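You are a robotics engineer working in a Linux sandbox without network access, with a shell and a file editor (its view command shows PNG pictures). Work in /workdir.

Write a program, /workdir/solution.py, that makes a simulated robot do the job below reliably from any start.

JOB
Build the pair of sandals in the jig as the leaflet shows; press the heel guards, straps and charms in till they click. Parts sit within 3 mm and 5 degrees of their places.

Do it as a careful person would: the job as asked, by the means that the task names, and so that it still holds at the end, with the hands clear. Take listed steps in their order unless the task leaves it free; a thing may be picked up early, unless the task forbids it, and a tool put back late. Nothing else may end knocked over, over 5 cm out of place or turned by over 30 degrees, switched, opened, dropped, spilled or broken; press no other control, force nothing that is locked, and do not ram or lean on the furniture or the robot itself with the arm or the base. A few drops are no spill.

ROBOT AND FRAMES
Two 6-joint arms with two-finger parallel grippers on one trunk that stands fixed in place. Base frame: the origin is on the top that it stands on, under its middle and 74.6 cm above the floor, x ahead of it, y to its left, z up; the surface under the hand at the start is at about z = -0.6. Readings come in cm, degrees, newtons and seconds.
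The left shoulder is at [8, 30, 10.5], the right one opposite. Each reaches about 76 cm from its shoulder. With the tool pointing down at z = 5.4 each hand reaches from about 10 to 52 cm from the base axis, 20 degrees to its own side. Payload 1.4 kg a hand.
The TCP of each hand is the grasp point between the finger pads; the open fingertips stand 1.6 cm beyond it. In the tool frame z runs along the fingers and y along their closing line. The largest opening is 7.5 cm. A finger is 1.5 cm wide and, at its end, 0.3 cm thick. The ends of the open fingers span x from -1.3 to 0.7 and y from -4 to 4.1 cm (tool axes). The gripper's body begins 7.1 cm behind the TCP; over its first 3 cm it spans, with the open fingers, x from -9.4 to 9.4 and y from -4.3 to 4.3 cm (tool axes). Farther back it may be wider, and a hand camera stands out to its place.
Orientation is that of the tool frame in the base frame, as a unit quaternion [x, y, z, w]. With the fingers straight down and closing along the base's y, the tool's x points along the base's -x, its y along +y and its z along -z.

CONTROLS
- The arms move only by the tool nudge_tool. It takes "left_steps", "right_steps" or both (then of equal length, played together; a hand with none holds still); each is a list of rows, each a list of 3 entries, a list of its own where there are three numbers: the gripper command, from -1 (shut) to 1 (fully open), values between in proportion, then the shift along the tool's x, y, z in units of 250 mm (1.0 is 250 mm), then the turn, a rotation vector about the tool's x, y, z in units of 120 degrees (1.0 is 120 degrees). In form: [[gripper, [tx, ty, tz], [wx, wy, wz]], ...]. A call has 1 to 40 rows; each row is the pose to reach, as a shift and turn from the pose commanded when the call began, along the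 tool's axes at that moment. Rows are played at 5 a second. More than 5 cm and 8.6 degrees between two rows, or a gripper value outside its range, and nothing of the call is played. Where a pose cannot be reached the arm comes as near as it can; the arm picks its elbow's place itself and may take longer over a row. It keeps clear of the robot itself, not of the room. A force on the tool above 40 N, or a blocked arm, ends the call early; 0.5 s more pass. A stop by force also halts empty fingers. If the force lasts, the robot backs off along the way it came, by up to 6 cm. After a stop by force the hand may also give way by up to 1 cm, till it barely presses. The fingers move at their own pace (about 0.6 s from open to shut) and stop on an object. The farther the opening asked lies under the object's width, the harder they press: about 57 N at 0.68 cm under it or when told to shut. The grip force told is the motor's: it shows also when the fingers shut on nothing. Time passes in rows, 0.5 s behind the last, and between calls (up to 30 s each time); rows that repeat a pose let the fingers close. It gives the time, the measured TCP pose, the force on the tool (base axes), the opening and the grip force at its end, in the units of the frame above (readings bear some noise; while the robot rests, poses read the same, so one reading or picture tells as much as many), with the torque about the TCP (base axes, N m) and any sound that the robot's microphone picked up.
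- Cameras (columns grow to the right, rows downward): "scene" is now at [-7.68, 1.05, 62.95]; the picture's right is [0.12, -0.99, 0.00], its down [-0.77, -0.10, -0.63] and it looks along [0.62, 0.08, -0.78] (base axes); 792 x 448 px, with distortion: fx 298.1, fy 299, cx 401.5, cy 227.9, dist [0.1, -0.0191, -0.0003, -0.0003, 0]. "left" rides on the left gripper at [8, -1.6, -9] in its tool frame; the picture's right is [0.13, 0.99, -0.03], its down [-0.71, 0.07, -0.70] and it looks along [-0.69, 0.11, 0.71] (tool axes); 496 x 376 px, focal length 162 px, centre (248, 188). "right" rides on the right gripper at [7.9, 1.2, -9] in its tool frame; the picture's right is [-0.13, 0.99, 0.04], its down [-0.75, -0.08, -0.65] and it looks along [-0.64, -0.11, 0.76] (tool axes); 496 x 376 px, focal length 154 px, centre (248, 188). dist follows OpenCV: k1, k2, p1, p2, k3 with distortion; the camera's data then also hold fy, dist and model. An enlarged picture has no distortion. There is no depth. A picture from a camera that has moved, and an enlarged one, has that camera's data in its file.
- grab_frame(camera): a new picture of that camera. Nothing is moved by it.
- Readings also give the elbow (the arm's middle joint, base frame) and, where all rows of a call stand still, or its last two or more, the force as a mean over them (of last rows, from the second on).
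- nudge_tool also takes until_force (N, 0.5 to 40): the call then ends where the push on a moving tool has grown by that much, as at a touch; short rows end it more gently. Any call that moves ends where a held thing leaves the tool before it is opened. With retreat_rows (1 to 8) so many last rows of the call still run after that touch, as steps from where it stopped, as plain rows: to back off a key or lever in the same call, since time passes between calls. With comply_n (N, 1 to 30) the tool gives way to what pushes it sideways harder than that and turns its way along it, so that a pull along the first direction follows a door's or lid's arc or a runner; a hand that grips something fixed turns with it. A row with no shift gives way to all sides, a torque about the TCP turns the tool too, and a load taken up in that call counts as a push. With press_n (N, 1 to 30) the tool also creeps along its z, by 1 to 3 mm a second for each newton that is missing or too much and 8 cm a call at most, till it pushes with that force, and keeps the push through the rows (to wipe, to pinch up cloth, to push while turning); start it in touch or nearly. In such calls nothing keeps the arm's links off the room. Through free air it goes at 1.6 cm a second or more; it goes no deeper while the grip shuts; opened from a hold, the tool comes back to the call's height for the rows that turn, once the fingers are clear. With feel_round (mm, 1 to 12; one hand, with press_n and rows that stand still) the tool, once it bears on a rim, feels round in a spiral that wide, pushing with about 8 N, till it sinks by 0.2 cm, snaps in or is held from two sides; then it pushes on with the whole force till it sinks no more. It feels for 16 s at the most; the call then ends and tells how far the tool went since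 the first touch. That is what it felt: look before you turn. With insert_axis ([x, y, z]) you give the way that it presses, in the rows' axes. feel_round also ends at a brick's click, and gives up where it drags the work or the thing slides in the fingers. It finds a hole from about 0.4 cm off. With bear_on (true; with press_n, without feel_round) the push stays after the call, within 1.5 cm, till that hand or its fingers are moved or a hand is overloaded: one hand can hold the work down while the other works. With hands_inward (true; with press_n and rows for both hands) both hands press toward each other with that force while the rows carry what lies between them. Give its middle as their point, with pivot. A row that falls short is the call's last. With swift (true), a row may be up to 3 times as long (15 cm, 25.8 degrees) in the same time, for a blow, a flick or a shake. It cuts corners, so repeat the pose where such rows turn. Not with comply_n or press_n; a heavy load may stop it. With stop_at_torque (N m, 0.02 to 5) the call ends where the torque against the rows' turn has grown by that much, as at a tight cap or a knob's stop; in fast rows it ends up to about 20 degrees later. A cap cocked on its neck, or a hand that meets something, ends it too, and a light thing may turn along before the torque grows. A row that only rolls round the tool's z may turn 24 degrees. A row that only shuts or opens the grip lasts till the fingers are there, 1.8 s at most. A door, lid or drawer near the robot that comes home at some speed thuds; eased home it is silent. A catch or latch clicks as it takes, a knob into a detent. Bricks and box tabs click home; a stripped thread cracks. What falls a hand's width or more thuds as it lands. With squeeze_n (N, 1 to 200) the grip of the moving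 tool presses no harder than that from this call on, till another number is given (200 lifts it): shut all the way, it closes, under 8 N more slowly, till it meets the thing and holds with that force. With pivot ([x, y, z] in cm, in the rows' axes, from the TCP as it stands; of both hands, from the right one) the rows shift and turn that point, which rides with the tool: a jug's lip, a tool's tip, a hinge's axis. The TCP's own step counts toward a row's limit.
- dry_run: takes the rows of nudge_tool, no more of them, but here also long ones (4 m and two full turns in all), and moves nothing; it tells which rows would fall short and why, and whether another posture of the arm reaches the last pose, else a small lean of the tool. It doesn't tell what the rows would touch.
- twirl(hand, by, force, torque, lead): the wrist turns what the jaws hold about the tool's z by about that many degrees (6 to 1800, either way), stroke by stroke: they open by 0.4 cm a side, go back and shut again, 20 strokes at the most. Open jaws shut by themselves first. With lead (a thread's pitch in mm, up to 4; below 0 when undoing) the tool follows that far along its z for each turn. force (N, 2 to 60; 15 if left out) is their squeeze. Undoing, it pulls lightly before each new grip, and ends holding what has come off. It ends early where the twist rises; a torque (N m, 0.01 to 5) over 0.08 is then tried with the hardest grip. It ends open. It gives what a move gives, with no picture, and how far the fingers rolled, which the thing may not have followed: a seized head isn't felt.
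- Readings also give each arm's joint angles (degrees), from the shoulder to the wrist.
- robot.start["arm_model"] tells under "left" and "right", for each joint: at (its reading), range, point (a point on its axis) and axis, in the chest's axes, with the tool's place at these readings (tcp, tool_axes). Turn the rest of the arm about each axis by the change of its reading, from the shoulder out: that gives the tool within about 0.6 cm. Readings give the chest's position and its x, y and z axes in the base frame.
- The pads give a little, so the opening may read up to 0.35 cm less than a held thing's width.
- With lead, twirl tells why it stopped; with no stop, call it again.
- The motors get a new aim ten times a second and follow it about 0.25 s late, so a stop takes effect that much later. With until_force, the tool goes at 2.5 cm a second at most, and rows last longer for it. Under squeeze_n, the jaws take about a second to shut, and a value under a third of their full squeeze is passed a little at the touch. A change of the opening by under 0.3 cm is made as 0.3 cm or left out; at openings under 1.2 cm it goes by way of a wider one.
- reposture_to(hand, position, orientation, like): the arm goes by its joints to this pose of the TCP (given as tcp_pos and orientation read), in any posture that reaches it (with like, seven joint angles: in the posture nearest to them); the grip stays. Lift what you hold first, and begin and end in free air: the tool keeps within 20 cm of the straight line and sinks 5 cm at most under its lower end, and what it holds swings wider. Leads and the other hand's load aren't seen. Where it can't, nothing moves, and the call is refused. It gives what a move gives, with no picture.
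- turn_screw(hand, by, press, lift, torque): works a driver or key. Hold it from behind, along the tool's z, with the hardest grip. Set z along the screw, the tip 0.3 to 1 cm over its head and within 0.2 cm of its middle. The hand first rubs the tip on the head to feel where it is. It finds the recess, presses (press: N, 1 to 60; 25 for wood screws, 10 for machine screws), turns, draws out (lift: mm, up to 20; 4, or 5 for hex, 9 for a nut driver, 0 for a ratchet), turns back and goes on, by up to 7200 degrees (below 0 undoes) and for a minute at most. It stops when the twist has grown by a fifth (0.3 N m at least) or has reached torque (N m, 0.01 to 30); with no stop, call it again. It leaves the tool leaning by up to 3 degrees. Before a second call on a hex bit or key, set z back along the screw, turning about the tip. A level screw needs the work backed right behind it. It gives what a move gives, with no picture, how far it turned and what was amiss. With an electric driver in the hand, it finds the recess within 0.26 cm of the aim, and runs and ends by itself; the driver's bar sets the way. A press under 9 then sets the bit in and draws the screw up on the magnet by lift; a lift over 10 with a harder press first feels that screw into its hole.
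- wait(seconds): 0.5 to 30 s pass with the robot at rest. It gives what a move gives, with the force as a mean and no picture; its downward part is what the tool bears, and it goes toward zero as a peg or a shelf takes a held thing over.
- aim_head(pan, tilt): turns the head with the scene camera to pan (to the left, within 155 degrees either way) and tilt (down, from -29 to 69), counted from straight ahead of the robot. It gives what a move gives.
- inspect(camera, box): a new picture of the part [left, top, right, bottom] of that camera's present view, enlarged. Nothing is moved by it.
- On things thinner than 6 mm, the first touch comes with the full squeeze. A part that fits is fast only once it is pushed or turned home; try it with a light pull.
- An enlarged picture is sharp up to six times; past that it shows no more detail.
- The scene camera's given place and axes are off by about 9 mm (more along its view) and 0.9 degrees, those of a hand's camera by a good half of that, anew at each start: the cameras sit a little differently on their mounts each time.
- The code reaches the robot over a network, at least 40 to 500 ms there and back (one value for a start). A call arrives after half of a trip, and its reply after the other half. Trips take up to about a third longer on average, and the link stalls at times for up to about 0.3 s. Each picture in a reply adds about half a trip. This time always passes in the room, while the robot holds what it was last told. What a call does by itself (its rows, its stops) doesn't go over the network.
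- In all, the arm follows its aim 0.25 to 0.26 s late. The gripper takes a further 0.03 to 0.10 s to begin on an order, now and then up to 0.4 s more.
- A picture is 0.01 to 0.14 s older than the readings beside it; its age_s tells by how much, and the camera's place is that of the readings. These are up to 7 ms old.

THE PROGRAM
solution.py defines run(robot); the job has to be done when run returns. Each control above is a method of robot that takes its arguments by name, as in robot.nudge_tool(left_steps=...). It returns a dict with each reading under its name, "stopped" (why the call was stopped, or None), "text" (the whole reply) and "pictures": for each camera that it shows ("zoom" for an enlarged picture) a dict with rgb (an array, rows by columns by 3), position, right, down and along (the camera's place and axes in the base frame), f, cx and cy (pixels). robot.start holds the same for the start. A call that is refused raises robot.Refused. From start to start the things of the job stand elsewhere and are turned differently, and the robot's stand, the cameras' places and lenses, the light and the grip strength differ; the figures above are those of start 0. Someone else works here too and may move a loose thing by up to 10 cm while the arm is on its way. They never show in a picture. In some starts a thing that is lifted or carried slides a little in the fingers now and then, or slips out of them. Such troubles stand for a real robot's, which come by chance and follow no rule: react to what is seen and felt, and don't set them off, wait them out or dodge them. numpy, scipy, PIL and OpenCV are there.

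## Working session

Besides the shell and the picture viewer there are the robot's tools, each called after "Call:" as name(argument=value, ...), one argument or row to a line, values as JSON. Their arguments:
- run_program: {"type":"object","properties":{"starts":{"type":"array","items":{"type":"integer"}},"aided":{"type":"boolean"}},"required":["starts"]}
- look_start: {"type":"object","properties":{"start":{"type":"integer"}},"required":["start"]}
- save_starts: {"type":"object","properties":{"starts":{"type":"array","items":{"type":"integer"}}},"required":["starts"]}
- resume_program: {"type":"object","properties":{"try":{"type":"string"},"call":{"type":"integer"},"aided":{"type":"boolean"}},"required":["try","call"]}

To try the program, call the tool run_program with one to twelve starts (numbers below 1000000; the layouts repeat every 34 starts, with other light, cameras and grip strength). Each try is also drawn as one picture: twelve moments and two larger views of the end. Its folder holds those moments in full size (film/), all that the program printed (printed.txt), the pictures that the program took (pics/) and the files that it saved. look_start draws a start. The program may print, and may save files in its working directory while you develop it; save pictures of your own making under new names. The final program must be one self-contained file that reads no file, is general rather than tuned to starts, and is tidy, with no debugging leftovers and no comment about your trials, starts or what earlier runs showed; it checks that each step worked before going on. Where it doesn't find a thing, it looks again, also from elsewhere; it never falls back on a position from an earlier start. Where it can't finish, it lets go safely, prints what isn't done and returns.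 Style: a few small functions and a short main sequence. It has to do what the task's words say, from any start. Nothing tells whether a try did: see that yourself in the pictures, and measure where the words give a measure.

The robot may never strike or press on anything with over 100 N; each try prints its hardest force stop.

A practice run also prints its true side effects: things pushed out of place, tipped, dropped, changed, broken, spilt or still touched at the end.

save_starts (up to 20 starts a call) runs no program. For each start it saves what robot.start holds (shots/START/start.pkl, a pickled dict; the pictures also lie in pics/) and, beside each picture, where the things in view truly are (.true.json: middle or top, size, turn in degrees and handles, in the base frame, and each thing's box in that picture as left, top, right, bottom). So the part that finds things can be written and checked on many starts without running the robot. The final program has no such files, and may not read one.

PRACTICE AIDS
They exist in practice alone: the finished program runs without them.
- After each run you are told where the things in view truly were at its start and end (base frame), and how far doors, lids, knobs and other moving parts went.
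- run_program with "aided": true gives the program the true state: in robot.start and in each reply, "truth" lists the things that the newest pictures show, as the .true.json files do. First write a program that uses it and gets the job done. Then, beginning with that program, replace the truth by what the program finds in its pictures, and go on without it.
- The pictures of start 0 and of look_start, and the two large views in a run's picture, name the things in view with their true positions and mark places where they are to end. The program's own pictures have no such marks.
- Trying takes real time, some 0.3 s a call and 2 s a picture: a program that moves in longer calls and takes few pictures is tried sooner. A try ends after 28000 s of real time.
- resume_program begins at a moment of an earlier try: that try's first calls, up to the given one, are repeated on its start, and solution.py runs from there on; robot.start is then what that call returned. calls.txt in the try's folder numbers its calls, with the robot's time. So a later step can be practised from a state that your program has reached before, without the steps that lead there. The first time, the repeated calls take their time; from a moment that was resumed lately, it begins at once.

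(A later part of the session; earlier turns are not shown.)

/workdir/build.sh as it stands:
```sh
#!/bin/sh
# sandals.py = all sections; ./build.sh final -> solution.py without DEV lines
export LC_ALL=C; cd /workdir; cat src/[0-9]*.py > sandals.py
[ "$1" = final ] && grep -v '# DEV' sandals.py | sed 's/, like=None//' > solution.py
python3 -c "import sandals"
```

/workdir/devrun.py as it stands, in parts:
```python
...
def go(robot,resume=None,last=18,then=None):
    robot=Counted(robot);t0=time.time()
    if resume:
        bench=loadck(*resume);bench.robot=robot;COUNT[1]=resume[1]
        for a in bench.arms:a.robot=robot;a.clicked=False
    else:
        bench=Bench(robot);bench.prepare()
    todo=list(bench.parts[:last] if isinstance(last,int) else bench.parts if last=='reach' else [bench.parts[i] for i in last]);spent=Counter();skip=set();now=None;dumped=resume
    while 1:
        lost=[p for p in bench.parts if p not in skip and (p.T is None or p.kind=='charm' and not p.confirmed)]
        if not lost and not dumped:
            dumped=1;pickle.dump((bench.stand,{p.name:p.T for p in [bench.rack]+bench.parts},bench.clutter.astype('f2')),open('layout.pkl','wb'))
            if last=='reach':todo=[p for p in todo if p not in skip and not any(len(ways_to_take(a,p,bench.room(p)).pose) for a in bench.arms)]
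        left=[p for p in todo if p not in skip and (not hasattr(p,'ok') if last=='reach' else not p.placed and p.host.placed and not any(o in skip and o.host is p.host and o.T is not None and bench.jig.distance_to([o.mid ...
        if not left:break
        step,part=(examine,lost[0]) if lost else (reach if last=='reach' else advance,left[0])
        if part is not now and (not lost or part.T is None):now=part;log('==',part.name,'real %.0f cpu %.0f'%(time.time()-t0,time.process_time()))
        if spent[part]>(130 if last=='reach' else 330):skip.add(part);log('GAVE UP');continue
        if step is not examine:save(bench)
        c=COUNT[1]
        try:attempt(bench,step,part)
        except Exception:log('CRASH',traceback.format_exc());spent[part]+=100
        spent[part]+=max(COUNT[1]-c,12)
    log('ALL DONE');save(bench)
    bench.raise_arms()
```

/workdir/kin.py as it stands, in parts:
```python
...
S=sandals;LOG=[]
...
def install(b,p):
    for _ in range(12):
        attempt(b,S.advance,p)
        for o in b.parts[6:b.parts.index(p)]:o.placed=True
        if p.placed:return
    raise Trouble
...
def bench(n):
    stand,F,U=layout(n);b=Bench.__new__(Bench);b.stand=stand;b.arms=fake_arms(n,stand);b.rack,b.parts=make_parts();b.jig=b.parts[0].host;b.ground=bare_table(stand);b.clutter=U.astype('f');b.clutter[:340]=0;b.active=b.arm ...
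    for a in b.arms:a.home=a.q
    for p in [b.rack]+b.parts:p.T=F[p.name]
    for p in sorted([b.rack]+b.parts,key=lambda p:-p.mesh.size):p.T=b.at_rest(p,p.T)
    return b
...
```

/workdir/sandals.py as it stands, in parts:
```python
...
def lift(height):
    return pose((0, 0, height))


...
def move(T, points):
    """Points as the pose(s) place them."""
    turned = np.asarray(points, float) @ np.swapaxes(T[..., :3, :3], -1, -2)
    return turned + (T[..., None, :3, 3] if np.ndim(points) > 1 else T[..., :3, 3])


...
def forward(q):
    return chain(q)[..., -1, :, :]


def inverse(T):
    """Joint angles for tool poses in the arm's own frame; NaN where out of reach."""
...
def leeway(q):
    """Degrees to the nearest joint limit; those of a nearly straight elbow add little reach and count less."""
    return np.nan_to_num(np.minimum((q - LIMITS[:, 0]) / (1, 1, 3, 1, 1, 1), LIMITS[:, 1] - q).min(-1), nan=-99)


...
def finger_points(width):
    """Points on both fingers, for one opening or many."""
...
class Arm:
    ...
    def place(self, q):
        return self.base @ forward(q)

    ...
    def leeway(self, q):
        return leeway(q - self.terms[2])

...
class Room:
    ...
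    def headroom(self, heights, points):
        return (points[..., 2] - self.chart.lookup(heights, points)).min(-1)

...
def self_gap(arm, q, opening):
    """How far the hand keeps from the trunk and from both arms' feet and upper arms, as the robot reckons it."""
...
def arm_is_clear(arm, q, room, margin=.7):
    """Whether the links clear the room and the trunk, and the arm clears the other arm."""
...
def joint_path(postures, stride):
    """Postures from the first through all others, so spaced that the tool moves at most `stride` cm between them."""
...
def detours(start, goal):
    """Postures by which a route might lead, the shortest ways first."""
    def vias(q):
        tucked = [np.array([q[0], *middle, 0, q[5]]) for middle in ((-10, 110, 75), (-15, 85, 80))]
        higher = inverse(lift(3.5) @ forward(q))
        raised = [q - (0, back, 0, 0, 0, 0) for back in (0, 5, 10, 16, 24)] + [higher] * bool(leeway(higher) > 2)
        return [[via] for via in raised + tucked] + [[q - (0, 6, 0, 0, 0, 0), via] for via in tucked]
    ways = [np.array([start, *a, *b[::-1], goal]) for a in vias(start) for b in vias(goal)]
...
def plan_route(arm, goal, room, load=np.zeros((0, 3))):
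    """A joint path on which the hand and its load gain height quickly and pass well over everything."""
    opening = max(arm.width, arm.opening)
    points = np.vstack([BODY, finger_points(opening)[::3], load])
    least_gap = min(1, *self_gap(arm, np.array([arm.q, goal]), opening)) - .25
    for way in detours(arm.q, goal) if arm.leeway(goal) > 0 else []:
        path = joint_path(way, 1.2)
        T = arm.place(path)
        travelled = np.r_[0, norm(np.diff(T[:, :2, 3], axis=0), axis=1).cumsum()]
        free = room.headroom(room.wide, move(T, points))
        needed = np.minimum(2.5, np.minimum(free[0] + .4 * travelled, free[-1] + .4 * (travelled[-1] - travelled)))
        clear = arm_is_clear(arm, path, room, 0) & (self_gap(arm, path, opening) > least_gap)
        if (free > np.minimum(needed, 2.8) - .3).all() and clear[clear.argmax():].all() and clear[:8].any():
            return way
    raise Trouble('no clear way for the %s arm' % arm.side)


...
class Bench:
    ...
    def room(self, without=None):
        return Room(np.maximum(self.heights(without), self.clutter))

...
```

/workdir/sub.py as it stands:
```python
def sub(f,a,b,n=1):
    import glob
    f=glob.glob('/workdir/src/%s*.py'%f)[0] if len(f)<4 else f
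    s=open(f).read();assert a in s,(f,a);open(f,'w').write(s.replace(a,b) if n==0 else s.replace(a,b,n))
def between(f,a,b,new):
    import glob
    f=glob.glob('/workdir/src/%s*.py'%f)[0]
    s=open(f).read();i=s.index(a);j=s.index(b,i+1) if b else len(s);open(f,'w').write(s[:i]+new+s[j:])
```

```bash
cd /workdir && export OPENBLAS_NUM_THREADS=1 && python3 - <<'E'
from sub import *
sub('6_',"""        higher = inverse(lift(3.5) @ forward(q))
        raised = [q - (0, back, 0, 0, 0, 0) for back in (0, 5, 10, 16, 24)] + [higher] * bool(leeway(higher) > 2)
""","""        higher = [via for via in (inverse(lift(height) @ forward(q)) for height in (3.5, 2, 1)) if leeway(via) > 1.5]
        raised = [q - (0, back, 0, 0, 0, 0) for back in (0, 5, 10, 16, 24)] + higher[:1]
""")
E
sed -i "s/if spent\[part\]>(130 if last=='reach' else 330)/if spent[part]>(130 if last=='reach' else 600 if part is bench.parts[0] else 400)/" devrun.py
./build.sh; cat K; time ./K "13" "25"
```

```text
#!/bin/bash
# K "layouts A" "layouts B" [flags] : two offline planner runs side by side
export OPENBLAS_NUM_THREADS=1; cd /workdir
(timeout 560 python3 kin.py $1 $3 > /tmp/k1.txt 2>&1 & timeout 560 python3 kin.py $2 $3 > /tmp/k2.txt 2>&1; wait); cat /tmp/k1.txt /tmp/k2.txt | grep -v "^ direct" | sed 's/\([0-9]\)\.[0-9]*/\1/g; s/  */ /g; s/pad.*//; s/ charm//; s/ heel//' | cut -c1-220
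13 42s 32 moves (teal strap no clear way for the left arm)
25 49s 32 moves [1 shove left sole]
real	0m49.600s
user	1m28.826s
sys	0m2.196s
```

```bash
cd /workdir && export OPENBLAS_NUM_THREADS=1 && cat t88.py && python3 t88.py 13 2>&1 | tail -20 | cut -c1-250
```

```text
from t81 import *
import traceback
f=S.plan_route
def pr(arm,goal,room,load=np.zeros((0,3))):
    try:return f(arm,goal,room,load)
    except Trouble:
        op=max(arm.width,arm.opening);q=np.array([arm.q,goal]);s=spares(arm,q,room,op)
        pts=np.vstack([BODY,finger_points(op)[::3],load])
        print([x.name for x in traceback.extract_stack()[-6:-1]],q.round().tolist(),[{n:round(float(v),1) for n,v in zip(N,r) if v<.5} for r in s.T],room.headroom(room.wide,move(arm.place(q),pts)).round(1))
        raise
S.plan_route=pr
for n in args:
    b=bench(n)
    for i,p in enumerate(b.parts[:12]):
        LOG.clear()
        try:install(b,p)
        except (Trouble,Stuck):print('fail',p.name)
    print(n,'done')
['seize', 'close_in', 'approach', 'go', 'travel'] [[20.0, 39.0, 59.0, 83.0, -0.0, -0.0], [23.0, 34.0, 77.0, 71.0, -0.0, -28.0]] [{}, {}] [4.4 5.2]
13 done
```

```bash
cd /workdir && export OPENBLAS_NUM_THREADS=1 && cat > t89.py <<'E'
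from t81 import *
f=S.plan_route
def pr(arm,goal,room,load=np.zeros((0,3))):
    try:return f(arm,goal,room,load)
    except Trouble:
        opening = max(arm.width, arm.opening)
        points = np.vstack([BODY, finger_points(opening)[::3], load])
        least_gap = min(1, *self_gap(arm, np.array([arm.q, goal]), opening)) - .25
        print('leeway',arm.leeway(goal),arm.leeway(arm.q),least_gap)
        for n,way in enumerate(S.detours(arm.q, goal)):
            if n%12:continue
            path = S.joint_path(way, 1.2)
            T = arm.place(path)
            free = room.headroom(room.wide, move(T, points))
            print(n,len(path),free.min().round(1),free.argmin(),free[[0,-1]].round(1),S.arm_is_clear(arm, path, room, 0).mean().round(2),(self_gap(arm, path, opening) > least_gap).mean().round(2))
        raise
S.plan_route=pr
for n in args:
    b=bench(n)
    for i,p in enumerate(b.parts[:12]):
        LOG.clear()
        try:install(b,p)
        except (Trouble,Stuck):print('fail',p.name)
E
python3 t89.py 13 2>&1 | tail -30 | cut -c1-200
```

```text
leeway 17.224331761080236 5.4772291317461566 0.75
0 16 0.9 14 [4.4 5.2] 1.0 1.0
12 23 1.6 21 [4.4 5.2] 1.0 1.0
24 33 1.6 31 [4.4 5.2] 1.0 1.0
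36 48 1.8 46 [4.4 5.2] 1.0 1.0
48 50 1.5 48 [4.4 5.2] 1.0 1.0
60 36 1.5 34 [4.4 5.2] 1.0 1.0
72 43 1.6 41 [4.4 5.2] 1.0 1.0
84 49 1.5 47 [4.4 5.2] 1.0 1.0
96 61 1.8 59 [4.4 5.2] 1.0 1.0
108 69 -3.1 35 [4.4 5.2] 1.0 1.0
120 46 1.1 44 [4.4 5.2] 1.0 1.0
132 58 1.1 56 [4.4 5.2] 1.0 1.0
144 60 0.8 58 [4.4 5.2] 1.0 1.0
156 67 -4.9 60 [4.4 5.2] 1.0 1.0
168 45 0.7 12 [4.4 5.2] 1.0 1.0
180 76 1.4 74 [4.4 5.2] 0.82 1.0
192 44 -0.2 30 [4.4 5.2] 0.66 1.0
204 39 1.2 10 [4.4 5.2] 1.0 1.0
216 38 1.7 36 [4.4 5.2] 0.39 1.0
228 104 1.0 102 [4.4 5.2] 1.0 1.0
240 43 0.8 41 [4.4 5.2] 1.0 1.0
```

```bash
cd /workdir && export OPENBLAS_NUM_THREADS=1 && python3 - <<'E'
from sub import *
sub('6_',"for way in detours(arm.q, goal) if arm.leeway(goal) > 0 else []:","for height, way in itertools.product((2.5, 1.4), detours(arm.q, goal) if arm.leeway(goal) > 0 else []):")
sub('6_',"needed = np.minimum(2.5, np.minimum(","needed = np.minimum(height, np.minimum(")
sub('6_',"(free > np.minimum(needed, 2.8) - .3).all()","(free > needed - .3).all()")
E
./build.sh; ./K "13" "21"; ./S 18; cat solution.py; rm -rf src_056; cp -r src src_056
```

```text
13 48s 32 moves 
21 35s 28 moves 
import sys
sys.path.insert(0,'/workdir')
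import devrun
def run(robot):devrun.go(robot,None,18)
```

Call:
run_program(
  starts=[259,263,271,239,256,268,267,257,249,247,243,261],
)

```text
start 259: the program ran to its end; ended at 2129 s after 1036 calls; force stops 1, the hardest at 55 N; side effects: none; picture: runs/056_start259/film.png
truly, at the start (base frame, cm): left-foot sandal sole middle [52.4, -40.3, 0.4], turned -171.0 degrees; round heel cushion middle [16.1, 12.1, -0.3], turned 171.0 degrees; square toe cushion middle [38.0, 24.0, -0.3], turned -77.0 degrees; left-foot footbed middle [24.0, 26.4, -0.2], turned -98.0 degrees; round heel cushion middle [14.9, -27.4, -0.3], turned -49.0 degrees; square toe cushion middle [12.4, 2.8, -0.3], turned -1.0 degrees; right-foot footbed middle [32.3, -29.2, -0.2], turned -42.0 degrees; orange heel guard middle [58.7, -8.6, 0.4], turned -160.0 degrees; orange sandal strap middle [55.6, 10.2, 1.6], turned 122.0 degrees; yellow star charm middle [25.2, 19.2, 0.0], turned -30.0 degrees; blue ball charm middle [41.6, -8.8, 0.0], turned -161.0 degrees; white cloud charm middle [25.5, -19.7, -0.1], turned -168.0 degrees; teal heel guard middle [17.1, -1.7, 0.4], turned -159.0 degrees; teal sandal strap middle [37.8, 34.1, 1.6], turned -155.0 degrees; purple flower charm middle [56.6, -1.7, 0.0], turned 55.0 degrees; red heart charm middle [29.0, -10.9, 0.1], turned 58.0 degrees
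truly, at the end (base frame, cm): left-foot sandal sole middle [32.5, 8.2, 0.8], turned -79.0 degrees; square toe cushion middle [37.6, -1.0, 0.9], turned -78.0 degrees; left-foot footbed middle [32.7, 8.3, 1.8], turned -79.0 degrees; right-foot sandal sole middle [34.4, -1.6, 0.8], turned -78.0 degrees; right-foot footbed middle [34.6, -1.6, 1.8], turned -78.0 degrees; orange heel guard middle [25.6, 6.8, 2.4], turned -79.0 degrees; orange sandal strap middle [35.5, 8.8, 2.9], turned -78.0 degrees; yellow star charm middle [37.3, 9.2, 5.3], turned 66.0 degrees; blue ball charm middle [35.5, 8.8, 5.3], turned -91.0 degrees; white cloud charm middle [33.7, 8.4, 5.3], turned -80.0 degrees; teal heel guard middle [27.5, -3.0, 2.4], turned -77.0 degrees; teal sandal strap middle [37.3, -1.0, 2.9], turned -78.0 degrees; purple flower charm middle [39.2, -0.6, 5.3], turned 137.0 degrees; red heart charm middle [37.3, -1.0, 5.3], turned -80.0 degrees; green diamond charm middle [35.5, -1.4, 5.3], turned 12.0 degrees

start 263: the program ran to its end; ended at 2430 s after 1180 calls; force stops 0; side effects: none; picture: runs/056_start263/film.png
truly, at the start (base frame, cm): left-foot sandal sole middle [34.4, 56.4, 0.4], turned 82.0 degrees; round heel cushion middle [22.9, 5.7, -0.2], turned 115.0 degrees; square toe cushion middle [15.0, 6.5, -0.2], turned -147.0 degrees; left-foot footbed middle [16.2, -16.1, -0.2], turned -22.0 degrees; right-foot sandal sole middle [46.8, -30.7, 0.4], turned 115.0 degrees; round heel cushion middle [29.1, -3.6, -0.2], turned -55.0 degrees; square toe cushion middle [44.4, -11.5, -0.2], turned -99.0 degrees; right-foot footbed middle [42.7, 35.7, -0.2], turned -71.0 degrees; orange heel guard middle [36.2, -8.4, 0.5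], turned 56.0 degrees; orange sandal strap middle [60.7, 4.6, 1.7], turned -34.0 degrees; yellow star charm middle [48.6, -12.9, 0.1], turned 147.0 degrees; blue ball charm middle [58.0, -3.8, 0.1], turned 26.0 degrees; white cloud charm middle [23.1, 12.8, -0.1], turned -152.0 degrees; teal heel guard middle [20.4, 21.1, 0.5], turned -152.0 degrees; teal sandal strap middle [27.4, 33.4, 1.7], turned -63.0 degrees; purple flower charm middle [50.4, 5.8, 0.0], turned 155.0 degrees
truly, at the end (base frame, cm): left-foot sandal sole middle [39.7, 17.2, 0.8], turned -95.0 degrees; left-foot footbed middle [39.9, 17.2, 1.8], turned -96.0 degrees; right-foot sandal sole middle [38.6, 7.2, 0.8], turned -96.0 degrees; right-foot footbed middle [38.8, 7.2, 1.8], turned -95.0 degrees; orange heel guard middle [32.6, 17.8, 2.4], turned -94.0 degrees; orange sandal strap middle [42.7, 16.9, 2.9], turned -95.0 degrees; yellow star charm middle [44.6, 16.7, 5.4], turned -168.0 degrees; blue ball charm middle [42.7, 16.9, 5.4], turned 74.0 degrees; white cloud charm middle [40.8, 17.1, 5.4], turned -99.0 degrees; teal heel guard middle [31.6, 8.0, 2.4], turned -95.0 degrees; teal sandal strap middle [41.6, 6.9, 2.9], turned -95.0 degrees; purple flower charm middle [43.4, 6.8, 5.4], turned 120.0 degrees; red heart charm middle [41.5, 6.9, 5.4], turned -96.0 degrees; green diamond charm middle [39.7, 7.1, 5.4], turned -3.0 degrees

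start 271: the program ran to its end; ended at 965 s after 474 calls; force stops 0; side effects: none; picture: runs/056_start271/film.png
truly, at the start (base frame, cm): left-foot sandal sole middle [25.7, 40.0, 1.0], turned 119.0 degrees; round heel cushion middle [36.5, -18.3, 0.3], turned -53.0 degrees; square toe cushion middle [19.9, -8.9, 0.3], turned 162.0 degrees; left-foot footbed middle [35.1, 18.2, 0.4], turned -28.0 degrees; right-foot sandal sole middle [14.9, -46.3, 1.0], turned 141.0 degrees; round heel cushion middle [22.6, -23.2, 0.3], turned -158.0 degrees; square toe cushion middle [44.1, 21.9, 0.3], turned -82.0 degrees; right-foot footbed middle [49.3, -23.8, 0.4], turned 34.0 degrees; orange heel guard middle [14.3, 2.5, 1.0], turned 126.0 degrees; orange sandal strap middle [65.0, -10.0, 2.3], turned 45.0 degrees; yellow star charm middle [57.9, 4.2, 0.7], turned 116.0 degrees; blue ball charm middle [54.2, 17.0, 0.7], turned 87.0 degrees; white cloud charm middle [57.9, -8.7, 0.5], turned -151.0 degrees; teal heel guard middle [12.1, -13.6, 1.0], turned 104.0 degrees; teal sandal strap middle [49.8, 31.1, 2.3], turned 131.0 degrees; purple flower charm middle [53.3, 11.6, 0.7], turned 50.0 degrees
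truly, at the end (base frame, cm): left-foot sandal sole middle [25.7, 40.0, 1.0], turned 119.0 degrees; round heel cushion middle [36.5, -18.3, 0.3], turned -53.0 degrees; square toe cushion middle [19.9, -8.9, 0.3], turned 162.0 degrees; left-foot footbed middle [35.1, 18.2, 0.4], turned -28.0 degrees; right-foot sandal sole middle [14.9, -46.3, 1.0], turned 141.0 degrees; round heel cushion middle [22.6, -23.2, 0.3], turned -158.0 degrees; square toe cushion middle [44.1, 21.9, 0.3], turned -82.0 degrees; right-foot footbed middle [49.3, -23.8, 0.4], turned 34.0 degrees; orange heel guard middle [14.3, 2.5, 1.0], turned 126.0 degrees; orange sandal strap middle [67.9, -13.0, 2.8], turned 44.0 degrees; yellow star charm middle [24.7, 5.8, 0.5], turned 95.0 degrees; blue ball charm middle [20.3, 11.3, 0.7], turned 0.0 degrees; white cloud charm middle [34.6, -36.8, 0.5], turned -99.0 degrees; teal heel guard middle [12.1, -13.6, 1.0], turned 104.0 degrees; teal sandal strap middle [49.8, 31.1, 2.3], turned 131.0 degrees; purple flower charm middle [38.3, 35.5, 0.7], turned -165.0 degrees

start 239: the program ran to its end; ended at 2723 s after 1353 calls; force stops 0; side effects: none; picture: runs/056_start239/film.png
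truly, at the start (base frame, cm): left-foot sandal sole middle [28.3, -39.8, 0.4], turned -111.0 degrees; round heel cushion middle [10.3, 4.8, -0.3], turned 33.0 degrees; square toe cushion middle [25.4, -19.5, -0.3], turned 25.0 degrees; left-foot footbed middle [32.7, 31.8, -0.2], turned -106.0 degrees; right-foot sandal sole middle [32.1, 45.2, 0.4], turned 136.0 degrees; round heel cushion middle [19.5, 23.3, -0.3], turned -7.0 degrees; square toe cushion middle [21.3, -7.4, -0.3], turned 34.0 degrees; right-foot footbed middle [-2.2, -14.2, -0.2], turned 34.0 degrees; orange heel guard middle [40.8, -29.9, 0.4], turned -48.0 degrees; orange sandal strap middle [34.4, -23.5, 1.6], turned 70.0 degrees; yellow star charm middle [17.5, 13.3, 0.0], turned -158.0 degrees; blue ball charm middle [39.1, -12.4, 0.0], turned -146.0 degrees; white cloud charm middle [29.9, 1.7, 0.3], turned 31.0 degrees; teal heel guard middle [7.5, 17.1, 0.4], turned -176.0 degrees; teal sandal strap middle [45.8, 29.8, 1.6], turned 94.0 degrees; purple flower charm middle [54.3, 4.1, 0.0], turned -1.0 degrees
truly, at the end (base frame, cm): left-foot sandal sole middle [31.7, 9.0, 0.8], turned -97.0 degrees; left-foot footbed middle [31.8, 9.0, 1.8], turned -97.0 degrees; right-foot sandal sole middle [30.4, -1.0, 0.8], turned -97.0 degrees; right-foot footbed middle [30.6, -1.0, 1.8], turned -96.0 degrees; orange heel guard middle [24.7, 9.8, 2.4], turned -96.0 degrees; orange sandal strap middle [34.6, 8.7, 2.9], turned -97.0 degrees; yellow star charm middle [36.6, 8.5, 5.3], turned -25.0 degrees; blue ball charm middle [34.6, 8.7, 5.3], turned -117.0 degrees; white cloud charm middle [32.8, 8.9, 5.3], turned -95.0 degrees; teal heel guard middle [23.4, -0.1, 2.4], turned -95.0 degrees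; teal sandal strap middle [33.4, -1.3, 2.9], turned -96.0 degrees; purple flower charm middle [35.3, -1.5, 5.3], turned 120.0 degrees; red heart charm middle [33.4, -1.3, 5.3], turned -98.0 degrees; green diamond charm middle [31.5, -1.1, 5.3], turned -6.0 degrees

start 256: the program ran to its end; ended at 2995 s after 1390 calls; force stops 0; side effects: none; picture: runs/056_start256/film.png
truly, at the start (base frame, cm): left-foot sandal sole middle [15.8, -48.2, 0.7], turned -100.0 degrees; round heel cushion middle [7.3, -5.9, 0.1], turned -110.0 degrees; square toe cushion middle [14.7, 7.1, 0.1], turned 100.0 degrees; left-foot footbed middle [35.2, 25.1, 0.1], turned -109.0 degrees; right-foot sandal sole middle [38.0, 38.8, 0.7], turned 90.0 degrees; round heel cushion middle [36.6, -34.8, 0.1], turned 72.0 degrees; square toe cushion middle [49.6, -16.0, 0.1], turned -25.0 degrees; right-foot footbed middle [23.8, -28.5, 0.1], turned -123.0 degrees; orange heel guard middle [15.5, -3.9, 0.7], turned -108.0 degrees; orange sandal strap middle [53.8, -0.1, 2.0], turned -81.0 degrees; yellow star charm middle [31.5, -10.4, 0.8], turned -100.0 degrees; blue ball charm middle [18.1, 3.3, 0.4], turned -44.0 degrees; white cloud charm middle [35.1, -18.9, 0.2], turned -53.0 degrees; teal heel guard middle [-2.5, -26.9, 0.7], turned -22.0 degrees; teal sandal strap middle [39.4, -27.1, 2.0], turned -158.0 degrees; purple flower charm middle [47.2, -20.5, 0.4], turned 92.0 degrees
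truly, at the end (base frame, cm): left-foot sandal sole middle [32.1, 1.2, 1.1], turned -99.0 degrees; left-foot footbed middle [32.3, 1.1, 2.1], turned -99.0 degrees; right-foot sandal sole middle [30.6, -8.7, 1.1], turned -99.0 degrees; right-foot footbed middle [30.7, -8.7, 2.1], turned -99.0 degrees; orange heel guard middle [25.1, 2.2, 2.7], turned -99.0 degrees; orange sandal strap middle [35.1, 0.7, 3.2], turned -98.0 degrees; yellow star charm middle [37.0, 0.4, 5.6], turned -96.0 degrees; blue ball charm middle [35.1, 0.7, 5.6], turned -112.0 degrees; white cloud charm middle [33.2, 0.9, 5.6], turned -101.0 degrees; teal heel guard middle [23.6, -7.6, 2.7], turned -99.0 degrees; teal sandal strap middle [33.5, -9.1, 3.2], turned -98.0 degrees; purple flower charm middle [35.5, -9.4, 5.6], turned -98.0 degrees; red heart charm middle [33.5, -9.1, 5.6], turned -101.0 degrees; green diamond charm middle [31.7, -8.9, 5.6], turned -8.0 degrees

start 268: the program ran to its end; ended at 2439 s after 1200 calls; force stops 0; side effects: none; picture: runs/056_start268/film.png
truly, at the start (base frame, cm): left-foot sandal sole middle [33.4, -27.0, 1.0], turned -83.0 degrees; round heel cushion middle [19.1, 18.9, 0.4], turned -29.0 degrees; square toe cushion middle [20.8, 36.3, 0.4], turned -130.0 degrees; left-foot footbed middle [47.6, 46.7, 0.4], turned 77.0 degrees; right-foot sandal sole middle [40.9, 61.9, 1.0], turned -134.0 degrees; round heel cushion middle [28.5, 1.2, 0.4], turned -16.0 degrees; square toe cushion middle [13.9, 26.2, 0.4], turned 72.0 degrees; right-foot footbed middle [45.5, -14.0, 0.4], turned 74.0 degrees; orange heel guard middle [14.5, 45.7, 1.0], turned -97.0 degrees; orange sandal strap middle [52.1, 34.0, 2.3],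 turned -68.0 degrees; yellow star charm middle [60.2, 5.2, 0.7], turned -23.0 degrees; blue ball charm middle [25.9, 22.8, 0.7], turned -54.0 degrees; white cloud charm middle [60.4, 11.2, 0.5], turned 154.0 degrees; teal heel guard middle [62.6, 23.1, 1.0], turned -89.0 degrees; teal sandal strap middle [28.0, -15.0, 2.3], turned -106.0 degrees; purple flower charm middle [29.2, 33.9, 0.7], turned 133.0 degrees
truly, at the end (base frame, cm): left-foot sandal sole middle [40.2, 23.6, 1.4], turned -100.0 degrees; left-foot footbed middle [40.5, 23.6, 2.4], turned -100.0 degrees; right-foot sandal sole middle [38.4, 13.6, 1.4], turned -100.0 degrees; right-foot footbed middle [38.6, 13.6, 2.4], turned -99.0 degrees; orange heel guard middle [33.3, 24.7, 3.0], turned -101.0 degrees; orange sandal strap middle [43.2, 23.0, 3.5], turned -99.0 degrees; yellow star charm middle [45.1, 22.8, 5.9], turned -25.0 degrees; blue ball charm middle [43.2, 23.0, 5.9], turned -124.0 degrees; white cloud charm middle [41.4, 23.3, 5.9], turned -99.0 degrees; teal heel guard middle [31.5, 14.8, 3.0], turned -99.0 degrees; teal sandal strap middle [41.4, 13.2, 3.5], turned -100.0 degrees; purple flower charm middle [43.3, 12.9, 5.9], turned 43.0 degrees; red heart charm middle [41.4, 13.2, 5.9], turned -102.0 degrees; green diamond charm middle [39.5, 13.5, 5.9], turned -101.0 degrees

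start 267: the program ran to its end; ended at 2929 s after 1438 calls; force stops 0; side effects: none; picture: runs/056_start267/film.png
truly, at the start (base frame, cm): left-foot sandal sole middle [25.0, 20.7, 0.8], turned -38.0 degrees; round heel cushion middle [21.9, -6.2, 0.2], turned 41.0 degrees; square toe cushion middle [4.7, -12.1, 0.2], turned -62.0 degrees; left-foot footbed middle [39.8, 8.6, 0.2], turned -66.0 degrees; right-foot sandal sole middle [44.5, -60.4, 0.8], turned 69.0 degrees; round heel cushion middle [13.7, -13.3, 0.2], turned 83.0 degrees; square toe cushion middle [60.9, -28.5, 0.2], turned -87.0 degrees; right-foot footbed middle [42.6, -40.3, 0.2], turned -78.0 degrees; orange heel guard middle [17.7, 9.8, 0.9], turned -116.0 degrees; orange sandal strap middle [43.0, 20.1, 2.1], turned -158.0 degrees; yellow star charm middle [56.5, -36.5, 0.5], turned -86.0 degrees; blue ball charm middle [38.6, -23.6, 0.9], turned -120.0 degrees; white cloud charm middle [64.2, -18.3, 0.3], turned 47.0 degrees; teal heel guard middle [23.9, -32.9, 0.9], turned 101.0 degrees; teal sandal strap middle [18.0, -23.8, 2.1], turned 71.0 degrees; purple flower charm middle [48.0, -1.6, 0.5], turned 174.0 degrees
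truly, at the end (base frame, cm): left-foot sandal sole middle [36.6, -11.8, 1.2], turned -82.0 degrees; left-foot footbed middle [36.8, -11.9, 2.2], turned -82.0 degrees; right-foot sandal sole middle [40.7, -36.2, 3.3], turned 107.0 degrees; right-foot footbed middle [40.7, -34.1, 2.8], turned -90.0 degrees; orange heel guard middle [29.6, -12.9, 2.8], turned -80.0 degrees; orange sandal strap middle [39.6, -11.4, 3.3], turned -81.0 degrees; yellow star charm middle [41.5, -11.1, 5.8], turned -82.0 degrees; blue ball charm middle [39.6, -11.4, 5.8], turned -147.0 degrees; white cloud charm middle [37.8, -11.7, 5.8], turned -83.0 degrees; teal heel guard middle [33.5, -35.9, 2.6], turned 106.0 degrees; teal sandal strap middle [43.3, -33.7, 2.8], turned 107.0 degrees; purple flower charm middle [16.7, -1.6, 0.5], turned -46.0 degrees; red heart charm middle [26.1, 6.2, 0.5], turned -111.0 degrees; green diamond charm middle [39.1, -21.6, 0.9], turned 8.0 degrees

start 257: the program ran to its end; ended at 2718 s after 1255 calls; force stops 0; side effects: none; picture: runs/056_start257/film.png
truly, at the start (base frame, cm): left-foot sandal sole middle [26.8, 44.8, 0.6], turned -62.0 degrees; square toe cushion middle [24.1, 24.9, -0.1], turned -91.0 degrees; left-foot footbed middle [20.7, -18.9, 0.0], turned 102.0 degrees; right-foot sandal sole middle [33.5, -37.6, 0.6], turned 173.0 degrees; round heel cushion middle [18.2, -11.0, -0.1], turned 117.0 degrees; square toe cushion middle [21.6, 0.4, -0.1], turned -131.0 degrees; right-foot footbed middle [33.0, 54.9, 0.0], turned 92.0 degrees; orange heel guard middle [16.9, 21.3, 0.6], turned -95.0 degrees; orange sandal strap middle [41.7, 29.4, 1.8], turned -88.0 degrees; yellow star charm middle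 [48.4, -11.0, 0.2], turned 11.0 degrees; blue ball charm middle [29.3, 23.0, 0.2], turned 89.0 degrees; white cloud charm middle [35.8, -15.6, 0.1], turned -135.0 degrees; teal heel guard middle [62.7, 10.3, 0.6], turned 136.0 degrees; teal sandal strap middle [13.5, 1.0, 1.8], turned 66.0 degrees; purple flower charm middle [54.3, 9.8, 0.2], turned 98.0 degrees; red heart charm middle [36.1, 14.6, 0.6], turned 37.0 degrees
truly, at the end (base frame, cm): left-foot sandal sole middle [35.6, 12.6, 1.0], turned -86.0 degrees; left-foot footbed middle [35.8, 12.5, 2.0], turned -87.0 degrees; right-foot sandal sole middle [36.2, 2.4, 1.0], turned -87.0 degrees; right-foot footbed middle [36.4, 2.4, 2.0], turned -87.0 degrees; orange heel guard middle [28.6, 12.1, 2.5], turned -85.0 degrees; orange sandal strap middle [38.6, 12.7, 3.0], turned -86.0 degrees; yellow star charm middle [40.5, 12.9, 5.5], turned -13.0 degrees; blue ball charm middle [38.6, 12.7, 5.5], turned 142.0 degrees; white cloud charm middle [36.8, 12.6, 5.5], turned -89.0 degrees; teal heel guard middle [29.1, 2.0, 2.5], turned -86.0 degrees; teal sandal strap middle [39.2, 2.6, 3.0], turned -87.0 degrees; purple flower charm middle [41.0, 2.7, 5.5], turned 128.0 degrees; red heart charm middle [39.2, 2.6, 5.5], turned -86.0 degrees; green diamond charm middle [37.3, 2.5, 5.5], turned -86.0 degrees

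start 249: the program ran to its end; ended at 3406 s after 1787 calls; force stops 0; side effects: sandal left heel on the floor; sandal right sole on the floor; sandal right toe on the floor; sandal right footbed on the floor; picture: runs/056_start249/film.png
truly, at the start (base frame, cm): left-foot sandal sole middle [23.8, -26.5, 0.3], turned -165.0 degrees; round heel cushion middle [22.6, 21.4, -0.4], turned 46.0 degrees; square toe cushion middle [40.9, 34.1, -0.4], turned -26.0 degrees; left-foot footbed middle [36.1, 49.4, -0.3], turned -81.0 degrees; right-foot sandal sole middle [41.8, 62.0, 0.3], turned 85.0 degrees; round heel cushion middle [20.1, 4.2, -0.4], turned 12.0 degrees; square toe cushion middle [18.2, 25.1, -0.4], turned 176.0 degrees; right-foot footbed middle [34.5, -11.9, -0.3], turned 0.0 degrees; orange heel guard middle [22.6, 38.1, 0.3], turned 20.0 degrees; orange sandal strap middle [55.8, 32.4, 1.5], turned 31.0 degrees; yellow star charm middle [65.4, 7.2, -0.1], turned 85.0 degrees; blue ball charm middle [54.8, 25.6, -0.1], turned -77.0 degrees; white cloud charm middle [25.4, 30.5, -0.2], turned 95.0 degrees; teal heel guard middle [62.0, 3.2, 0.3], turned 102.0 degrees; teal sandal strap middle [47.1, -11.7, 1.5], turned -162.0 degrees; purple flower charm middle [46.3, 10.4, 0.3], turned -11.0 degrees
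truly, at the end (base frame, cm): left-foot sandal sole middle [42.6, 21.4, 0.7], turned -101.0 degrees; square toe cushion middle [45.8, 20.8, 0.8], turned -100.0 degrees; left-foot footbed middle [42.8, 21.2, 1.7], turned -101.0 degrees; right-foot sandal sole middle [48.5, -56.6, -73.1], turned 117.0 degrees; orange heel guard middle [35.7, 22.7, 2.3], turned -100.0 degrees; orange sandal strap middle [55.8, 32.4, 1.5], turned 31.0 degrees; yellow star charm middle [35.0, 39.5, 0.0], turned 143.0 degrees; blue ball charm middle [23.5, -5.2, -0.1], turned 68.0 degrees; white cloud charm middle [25.4, 30.5, -0.2], turned 95.0 degrees; teal heel guard middle [16.5, 5.0, 1.0], turned -102.0 degrees; teal sandal strap middle [47.1, -11.7, 1.5], turned -162.0 degrees; purple flower charm middle [20.9, 56.9, -0.1], turned -89.0 degrees; red heart charm middle [37.0, -20.0, -0.2], turned -130.0 degrees; green diamond charm middle [32.0, 52.1, -0.1], turned -102.0 degrees

start 247: the program ran to its end; ended at 2720 s after 1361 calls; force stops 0; side effects: none; picture: runs/056_start247/film.png
truly, at the start (base frame, cm): left-foot sandal sole middle [55.0, -31.1, 0.1], turned 17.0 degrees; round heel cushion middle [17.7, 13.9, -0.6], turned -138.0 degrees; square toe cushion middle [20.5, -1.0, -0.6], turned 65.0 degrees; left-foot footbed middle [13.6, 46.0, -0.5], turned 169.0 degrees; right-foot sandal sole middle [31.0, 36.7, 0.1], turned -87.0 degrees; round heel cushion middle [43.3, -22.3, -0.6], turned 76.0 degrees; square toe cushion middle [14.6, 30.7, -0.6], turned 31.0 degrees; right-foot footbed middle [23.1, -20.5, -0.5], turned -113.0 degrees; orange heel guard middle [60.6, 7.4, 0.1], turned 147.0 degrees; orange sandal strap middle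 [39.1, 29.7, 1.3], turned -164.0 degrees; yellow star charm middle [26.6, -6.0, -0.3], turned 94.0 degrees; blue ball charm middle [38.1, 4.9, 0.1], turned 149.0 degrees; white cloud charm middle [47.7, 17.2, -0.4], turned -130.0 degrees; teal heel guard middle [59.5, -11.3, 0.1], turned 14.0 degrees; teal sandal strap middle [20.5, -37.0, 1.3], turned 93.0 degrees; red heart charm middle [61.5, -5.0, -0.2], turned -64.0 degrees
truly, at the end (base frame, cm): left-foot sandal sole middle [36.1, 14.4, 0.5], turned -79.0 degrees; left-foot footbed middle [36.3, 14.4, 1.5], turned -79.0 degrees; right-foot sandal sole middle [38.1, 4.6, 0.5], turned -79.0 degrees; right-foot footbed middle [38.2, 4.6, 1.5], turned -79.0 degrees; orange heel guard middle [29.2, 13.0, 2.1], turned -79.0 degrees; orange sandal strap middle [39.1, 14.9, 2.6], turned -78.0 degrees; yellow star charm middle [41.0, 15.2, 5.0], turned -149.0 degrees; blue ball charm middle [39.1, 14.9, 5.0], turned 63.0 degrees; white cloud charm middle [37.3, 14.6, 5.0], turned -78.0 degrees; teal heel guard middle [31.2, 3.3, 2.1], turned -78.0 degrees; teal sandal strap middle [41.0, 5.2, 2.6], turned -79.0 degrees; purple flower charm middle [42.9, 5.5, 5.0], turned -151.0 degrees; red heart charm middle [41.0, 5.2, 5.0], turned -78.0 degrees; green diamond charm middle [39.2, 4.8, 5.0], turned -169.0 degrees

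start 243: the program ran to its end; ended at 2566 s after 1164 calls; force stops 0; side effects: none; picture: runs/056_start243/film.png
truly, at the start (base frame, cm): left-foot sandal sole middle [16.7, 15.5, 0.9], turned 87.0 degrees; round heel cushion middle [64.6, -34.7, 0.3], turned 146.0 degrees; square toe cushion middle [40.1, 5.8, 0.3], turned -141.0 degrees; left-foot footbed middle [15.1, 1.3, 0.3], turned 70.0 degrees; right-foot sandal sole middle [58.6, -61.6, 0.9], turned 164.0 degrees; round heel cushion middle [69.0, -18.3, 0.3], turned 61.0 degrees; square toe cushion middle [34.6, 11.0, 0.3], turned -9.0 degrees; right-foot footbed middle [23.8, -35.3, 0.3], turned -159.0 degrees; orange heel guard middle [18.9, -19.2, 0.9], turned 96.0 degrees; orange sandal strap middle [31.5, 1.3, 2.2], turned 1.0 degrees; yellow star charm middle [27.1, -37.4, 1.5], turned -27.0 degrees; blue ball charm middle [49.0, 1.5, 0.6], turned 64.0 degrees; white cloud charm middle [23.4, -25.4, 0.4], turned 72.0 degrees; teal heel guard middle [23.6, -6.2, 0.9], turned 174.0 degrees; teal sandal strap middle [54.1, -35.0, 2.2], turned -127.0 degrees; purple flower charm middle [67.1, -21.6, 0.6], turned 95.0 degrees
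truly, at the end (base frame, cm): left-foot sandal sole middle [40.4, -13.7, 1.3], turned -79.0 degrees; square toe cushion middle [45.6, -23.0, 1.5], turned 101.0 degrees; left-foot footbed middle [40.6, -13.7, 2.3], turned -79.0 degrees; right-foot sandal sole middle [42.3, -23.6, 1.3], turned -79.0 degrees; square toe cushion middle [43.5, -13.1, 1.5], turned 101.0 degrees; right-foot footbed middle [42.5, -23.5, 2.3], turned -79.0 degrees; orange heel guard middle [33.5, -15.1, 2.9], turned -78.0 degrees; orange sandal strap middle [43.3, -13.2, 3.4], turned -79.0 degrees; yellow star charm middle [45.3, -12.8, 6.0], turned -81.0 degrees; blue ball charm middle [43.3, -13.2, 5.8], turned 172.0 degrees; white cloud charm middle [41.5, -13.5, 5.8], turned -78.0 degrees; teal heel guard middle [35.4, -24.9, 2.9], turned -79.0 degrees; teal sandal strap middle [45.3, -23.0, 3.4], turned -79.0 degrees; purple flower charm middle [47.2, -22.6, 5.8], turned -148.0 degrees; red heart charm middle [45.3, -23.0, 5.8], turned -81.0 degrees; green diamond charm middle [43.4, -23.4, 5.8], turned -77.0 degrees

start 261: the program ran to its end; ended at 2526 s after 1082 calls; force stops 0; side effects: none; picture: runs/056_start261/film.png
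truly, at the start (base frame, cm): left-foot sandal sole middle [32.2, 58.0, 0.6], turned 70.0 degrees; round heel cushion middle [17.8, 27.1, 0.0], turned -86.0 degrees; square toe cushion middle [11.4, 23.4, 0.0], turned -175.0 degrees; left-foot footbed middle [29.3, 47.8, 0.0], turned -71.0 degrees; right-foot sandal sole middle [24.7, -23.6, 0.6], turned 112.0 degrees; round heel cushion middle [14.6, 6.9, 0.0], turned -176.0 degrees; square toe cushion middle [17.3, 12.0, 0.0], turned 166.0 degrees; right-foot footbed middle [36.7, -11.0, 0.0], turned 90.0 degrees; orange heel guard middle [19.4, 67.5, 0.7], turned -25.0 degrees; yellow star charm middle [53.0, 23.4, 0.3], turned -80.0 degrees; white cloud charm middle [35.6, 43.2, 0.1], turned -144.0 degrees; teal heel guard middle [58.8, 16.1, 0.7], turned 135.0 degrees; teal sandal strap middle [30.5, 2.5, 1.9], turned 121.0 degrees; purple flower charm middle [18.1, 32.9, 0.3], turned -6.0 degrees; red heart charm middle [10.6, 7.7, 0.3], turned -111.0 degrees; green diamond charm middle [41.5, 43.2, 0.3], turned 163.0 degrees
truly, at the end (base frame, cm): left-foot sandal sole middle [32.3, 25.7, 1.0], turned -86.0 degrees; left-foot footbed middle [32.5, 25.6, 2.0], turned -86.0 degrees; right-foot sandal sole middle [33.0, 15.6, 1.0], turned -85.0 degrees; right-foot footbed middle [33.3, 15.6, 2.0], turned -85.0 degrees; orange heel guard middle [25.3, 25.1, 2.6], turned -85.0 degrees; orange sandal strap middle [35.3, 25.9, 3.1], turned -85.0 degrees; yellow star charm middle [37.3, 26.0, 5.5], turned -84.0 degrees; blue ball charm middle [35.3, 25.9, 5.5], turned 141.0 degrees; white cloud charm middle [33.5, 25.7, 5.5], turned -87.0 degrees; teal heel guard middle [26.0, 15.1, 2.6], turned -86.0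 degrees; teal sandal strap middle [36.0, 15.9, 3.1], turned -86.0 degrees; purple flower charm middle [37.9, 16.1, 5.5], turned 58.0 degrees; red heart charm middle [36.0, 15.9, 5.5], turned -85.0 degrees; green diamond charm middle [34.1, 15.7, 5.5], turned 95.0 degrees
```

```bash
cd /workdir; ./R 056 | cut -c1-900
```

```text
239 1353 O|lsol SaSSaaaD.m|||||||rfoo a< body); the commanded pose is now the measured one@473>aS<short@503>S<short@515>SD.m|ogua a<sit@579>laaD.mmF|lfoo m|ogua aaD.mm|lfoo m|tgua a<short@760>aaD...<entry@848>|rfoo m|tgua D...<entry@908>|rfoo m|tgua <gone@933>laD..mm|rfoo mm|||wclo aa...D.m|||||
243 1163 O|lsol aaSaaSa<reach@269>aD..m|rsol SD..m|lrou D<moved@372>D.m||rrou D<moved@451>D.m||||ogua aaD.mm|lfoo m|tgua aD.mmF|rfoo mmm|tgua aaD.mm|rfoo mm||||||gdia D..........m||
247 1360 O|lfoo ll|wclo |pflo ll|lsol aSaaaaD.m|||||rsqu D<short@404>D<short@416>D<short@430>a<short@443>a<short@456>a<short@469>a<short@483>a<short@495>a<short@510>SD.m|lfoo a<short@577>a<short@583>a<short@588>aaD.m|rfoo D<drop@663>lD.m|ogua aD.mmF|lfoo m|ogua aaD.|lfoo m|ogua mm|tgua aaD..mmF|rfoo m|tgua aaD.mm|rfoo m|ostr aD.....mm||wclo a.D.m|||||
249 1786 O|lsol aaaSSSa<miss@257><gone@268>laD.m|||||||rfoo D.m<seat@548><gone@558>l37<unseen@711>l37<unseen@863>l37<unseen@1015> GAVE@1015 |rsol amm||lfoo m|tgua aD<teal heel guard the right sole has left its place@1170>|rsol D<moved@1185>m|tgua D.<teal heel guard the right sole has left its place@1221>|rsol mmm|tgua a|rsol m|tgua D<teal heel guard the right sole has left its place@1300>|rsol a<moved@1315>a<nohand@1343>m|tgua D.<teal heel guard the right sole has left its place@1382>|rsol mm|tgua aD<teal heel guard the right sole has left its place@1438>|rsol D<moved@1453>m|tgua D.<teal heel guard the right sole has left its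 place@1487>|rsol aaam|tgua D<teal heel guard the right sole has left its place@1586>|rsol a<moved@1601><nohand@1609>m|tgua D.<teal heel guard the right sole has left its place@1641>|rsol m|tgua aD<teal heel guard the right sole has left its place@1685>|rsol a<moved@
256 1389 O|lsol <gone@131>llaaaaaD.m||||||||ogua aa<drop@517>D.mm|lfoo mm|tgua SSSSSSSaaD...|rfoo m|tgua D.mmF|rfoo m|tgua aaD.mm|rfoo mm|ostr aD<sit@987><gone@1000>laD..mm|tstr <gone@1066>lD..mm|wclo a.D...m|bbal aa.mm||||pflo D....m
257 1254 O|rrou |lsol aaaaa<reach@218>D.m||lrou D<moved@280>D.m||rrou <gone@345>llll<gone@370>llllD<short@402>D<short@418>D<way@431>S<short@448>S<short@465>S<short@482>S<short@499>SD.m||||ogua aaD.mm|lfoo m|tgua aaD.mmF|rfoo m|tgua aaD.mm|rfoo m|||wclo aa.D.m||||rhea D....m|pflo D...m
259 1035 O|lsol aaaa<FORCE@194>a< row 1 steps farther than a row can; nothing moved@201>a< row 1 steps farther than a row can; nothing moved@216>SSaD.m||lrou D.mmm||rrou D<moved@420>D.m|||||lfoo m||rfoo m|||wclo aaa..D.m||ysta D<moved@870><gone@880>lD.m|||
261 1081 O|bbal <gone@109>ll|lsol aaD.m|||lsqu D....mm||rsqu SD.m||||lfoo m|tgua aD..m<seat@544>|rfoo m|tgua D...mmF|rfoo m|tgua aaD.mm|rfoo mm|ostr D<sit@728>D.mm||wclo a<miss@821>a...D..m|bbal D<short@883>D<short@889>D<short@903>D.m||||
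263 1179 O|lsol aaaSaaD.m|||lsqu aD<moved@381>D.m|||lfoo a<drop@481>laD.m||ogua aaD.mm|lfoo m|tgua aaD.mm|rfoo mm||tstr <gone@767>lD..mm|wclo a.D.m|||gdia aaaD.mm<seat@1064>D...m||
267 1437 O|lsol aaaaaD.m||||||||ogua aD.mmF|lfoo m|ogua aa<sit@586>laD.mm|lfoo m|tgua aaD..<sit@729>|rfoo m|tgua D.mmF|rfoo m|tgua aaD.mm|rfoo m||tstr <gone@918>llaaD.mm|wclo aa.D.m|||gdia aD.mm<seat@1221>S<gone@1244>l5aD.<en diamond charm the teal strap has left its place@1330>|rsol <gone@1341>|gdia l|rsol m|gdia a<moved@1357><nohand@1359>a<moved@1365><nohand@1371>a<moved@1377><nohand@1382>D<moved@1388><nohand@1393>D<moved@1399><nohand@1404>D<moved@1410><nohand@1415>D<moved@1421><nohand@1426>D<moved@1432><nohand@1437> GAVE@1437 
268 1199 O|lsol aSa<moved@194>a<moved@208>Sa<moved@244>aaaaD.m|||||rsqu SSD.m|lfoo a<moved@534>aD.m||ogua aD.mmF|lfoo m|ogua aaD.mm|lfoo m||rfoo m|||wclo a<moved@912>a<miss@938>aa...D.m||||rhea aD...m|
271 473 O|lsol aaaSSSaS<nohand@281><nohand@283><nohand@285><nohand@287><nohand@289><nohand@291><nohand@293><nohand@295><nohand@297><nohand@299><nohand@301><nohand@303><nohand@305><nohand@307><nohand@309><nohand@311><nohand@313><nohand@315><nohand@317><nohand@319><nohand@321><nohand@323><nohand@325><nohand@327><nohand@329><nohand@331><nohand@333><nohand@335><nohand@337><nohand@339><nohand@341><nohand@343><nohand@345><nohand@347><nohand@349><nohand@351><nohand@353> GAVE@353 |rsol <nohand@356><nohand@358><nohand@360><nohand@363><nohand@367><nohand@371><nohand@374><nohand@378><nohand@382><nohand@385><nohand@389><nohand@393><nohand@396><nohand@400><nohand@404><nohand@407><nohand@411><nohand@415><nohand@418><nohand@422><nohand@426><nohand@429><nohand@433><nohand@437><nohand@440><nohand@444><nohand@448><nohand@451><nohand@455><nohand@459><nohand@462><nohand@466><nohand@470><nohand@473>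 GAVE@473
```

```bash
cd /workdir && cat L; W=170 ./L 056_start249 "SLANT\|look_over" | awk '$1>495&&$1<566'
```

```text
#!/bin/sh
# L run [regex to drop] : compact log
grep -v "options\| jig \|settle${2:+\|$2}" /workdir/runs/$1/log.txt | sed 's/  */ /g; s/\[ /[/g; s/ \]/]/g; s/\([ [-]\)0\./\1./g; s/ [0-9]*s / /; s/ charm//g; s/ cushion//g; s/ heel//g; s/recognise .* -> /rec /' | cut -c1-${W:-170}
497 refit left footbed .96 [.08 .03 -.06 .22 .62 .]
498 felt inf
502 gripped left footbed width 4.33 of 4.9 force 8.2 [-. -.01 -. -.08 -.06 -.09]
504 refit left footbed .91 [.01 -.04 -.01 -.24 .62 -.21]
504 put left footbed left sole .28 lean .0 grasp off [-.03 .02 .06 .63 .02 -.39]
507 refit left footbed .93 [.01 -.01 .04 .05 -.24 .03]
508 refit left sole .96 [-.08 .03 -.02 .04 .06 .51]
513 depth .42 .32 [-.19 -.03 -.41 .12 -.22 .07]
517 refit left sole .84 [-.07 .1 . -.13 .25 1.06]
518 refit left footbed .82 [.06 .02 -.02 .95 -.63 -.26]
518 misfit left footbed .05 .12 .26 clicked False
518 == right footbed real 881 cpu 73
521 rec right footbed .73 [-.03 .12 -.25 .55 .56 -.11] tilt 1.2 low -.36 
521 direct right footbed right 3.89 sole [5. .] tilt .0 .0 tool 24.0 24.0 pad [-.58 1.55] w 4.9 6.0
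524 refit right footbed .91 [.01 -.03 -.08 .29 .43 -.45]
525 felt inf
529 gripped right footbed width 4.29 of 4.9 force 10.5 [-.02 -.02 .01 .02 .02 .06]
531 refit right footbed .77 [.04 -.02 . .71 .79 .1]
531 put right footbed right sole 1.22 lean .0 grasp off [.03 .06 .13 .77 -.7 .49]
536 refit right footbed .81 [-.01 . .01 -.25 -.08 .08]
537 refit right sole .85 [.01 .15 -.07 .24 .02 .5]
542 depth .24 .3 [-.02 .07 -.24 .04 .21 -.21]
546 refit right sole .26 [.15 .12 .35 -.22 .25 -.48]
547 refit right sole .27 [-.28 .27 .54 -.77 . .39]
548 refit right footbed .68 [.05 .08 1.07 1.39 2.95 .02]
548 misfit right footbed .1 1.35 .02 clicked False
548 TROUBLE right footbed the right footbed is not in its seat
552 refit right sole .28 [.09 .03 -.53 .54 .45 .07]
553 refit right sole .58 [.13 -.24 -.92 -.39 .61 -.18]
555 rec right footbed .14 [-.1 -.53 -.01 4.5 -1.55 179.49] tilt .42 low 2.96 
556 TEXT heard: thud, thud, thud, thud
558 rec right footbed .19 [-.59 2.01 .35 -6.11 1.86 -175.19] tilt .98 low 3.33 
558 TROUBLE right footbed the right footbed is not where it was seen
```

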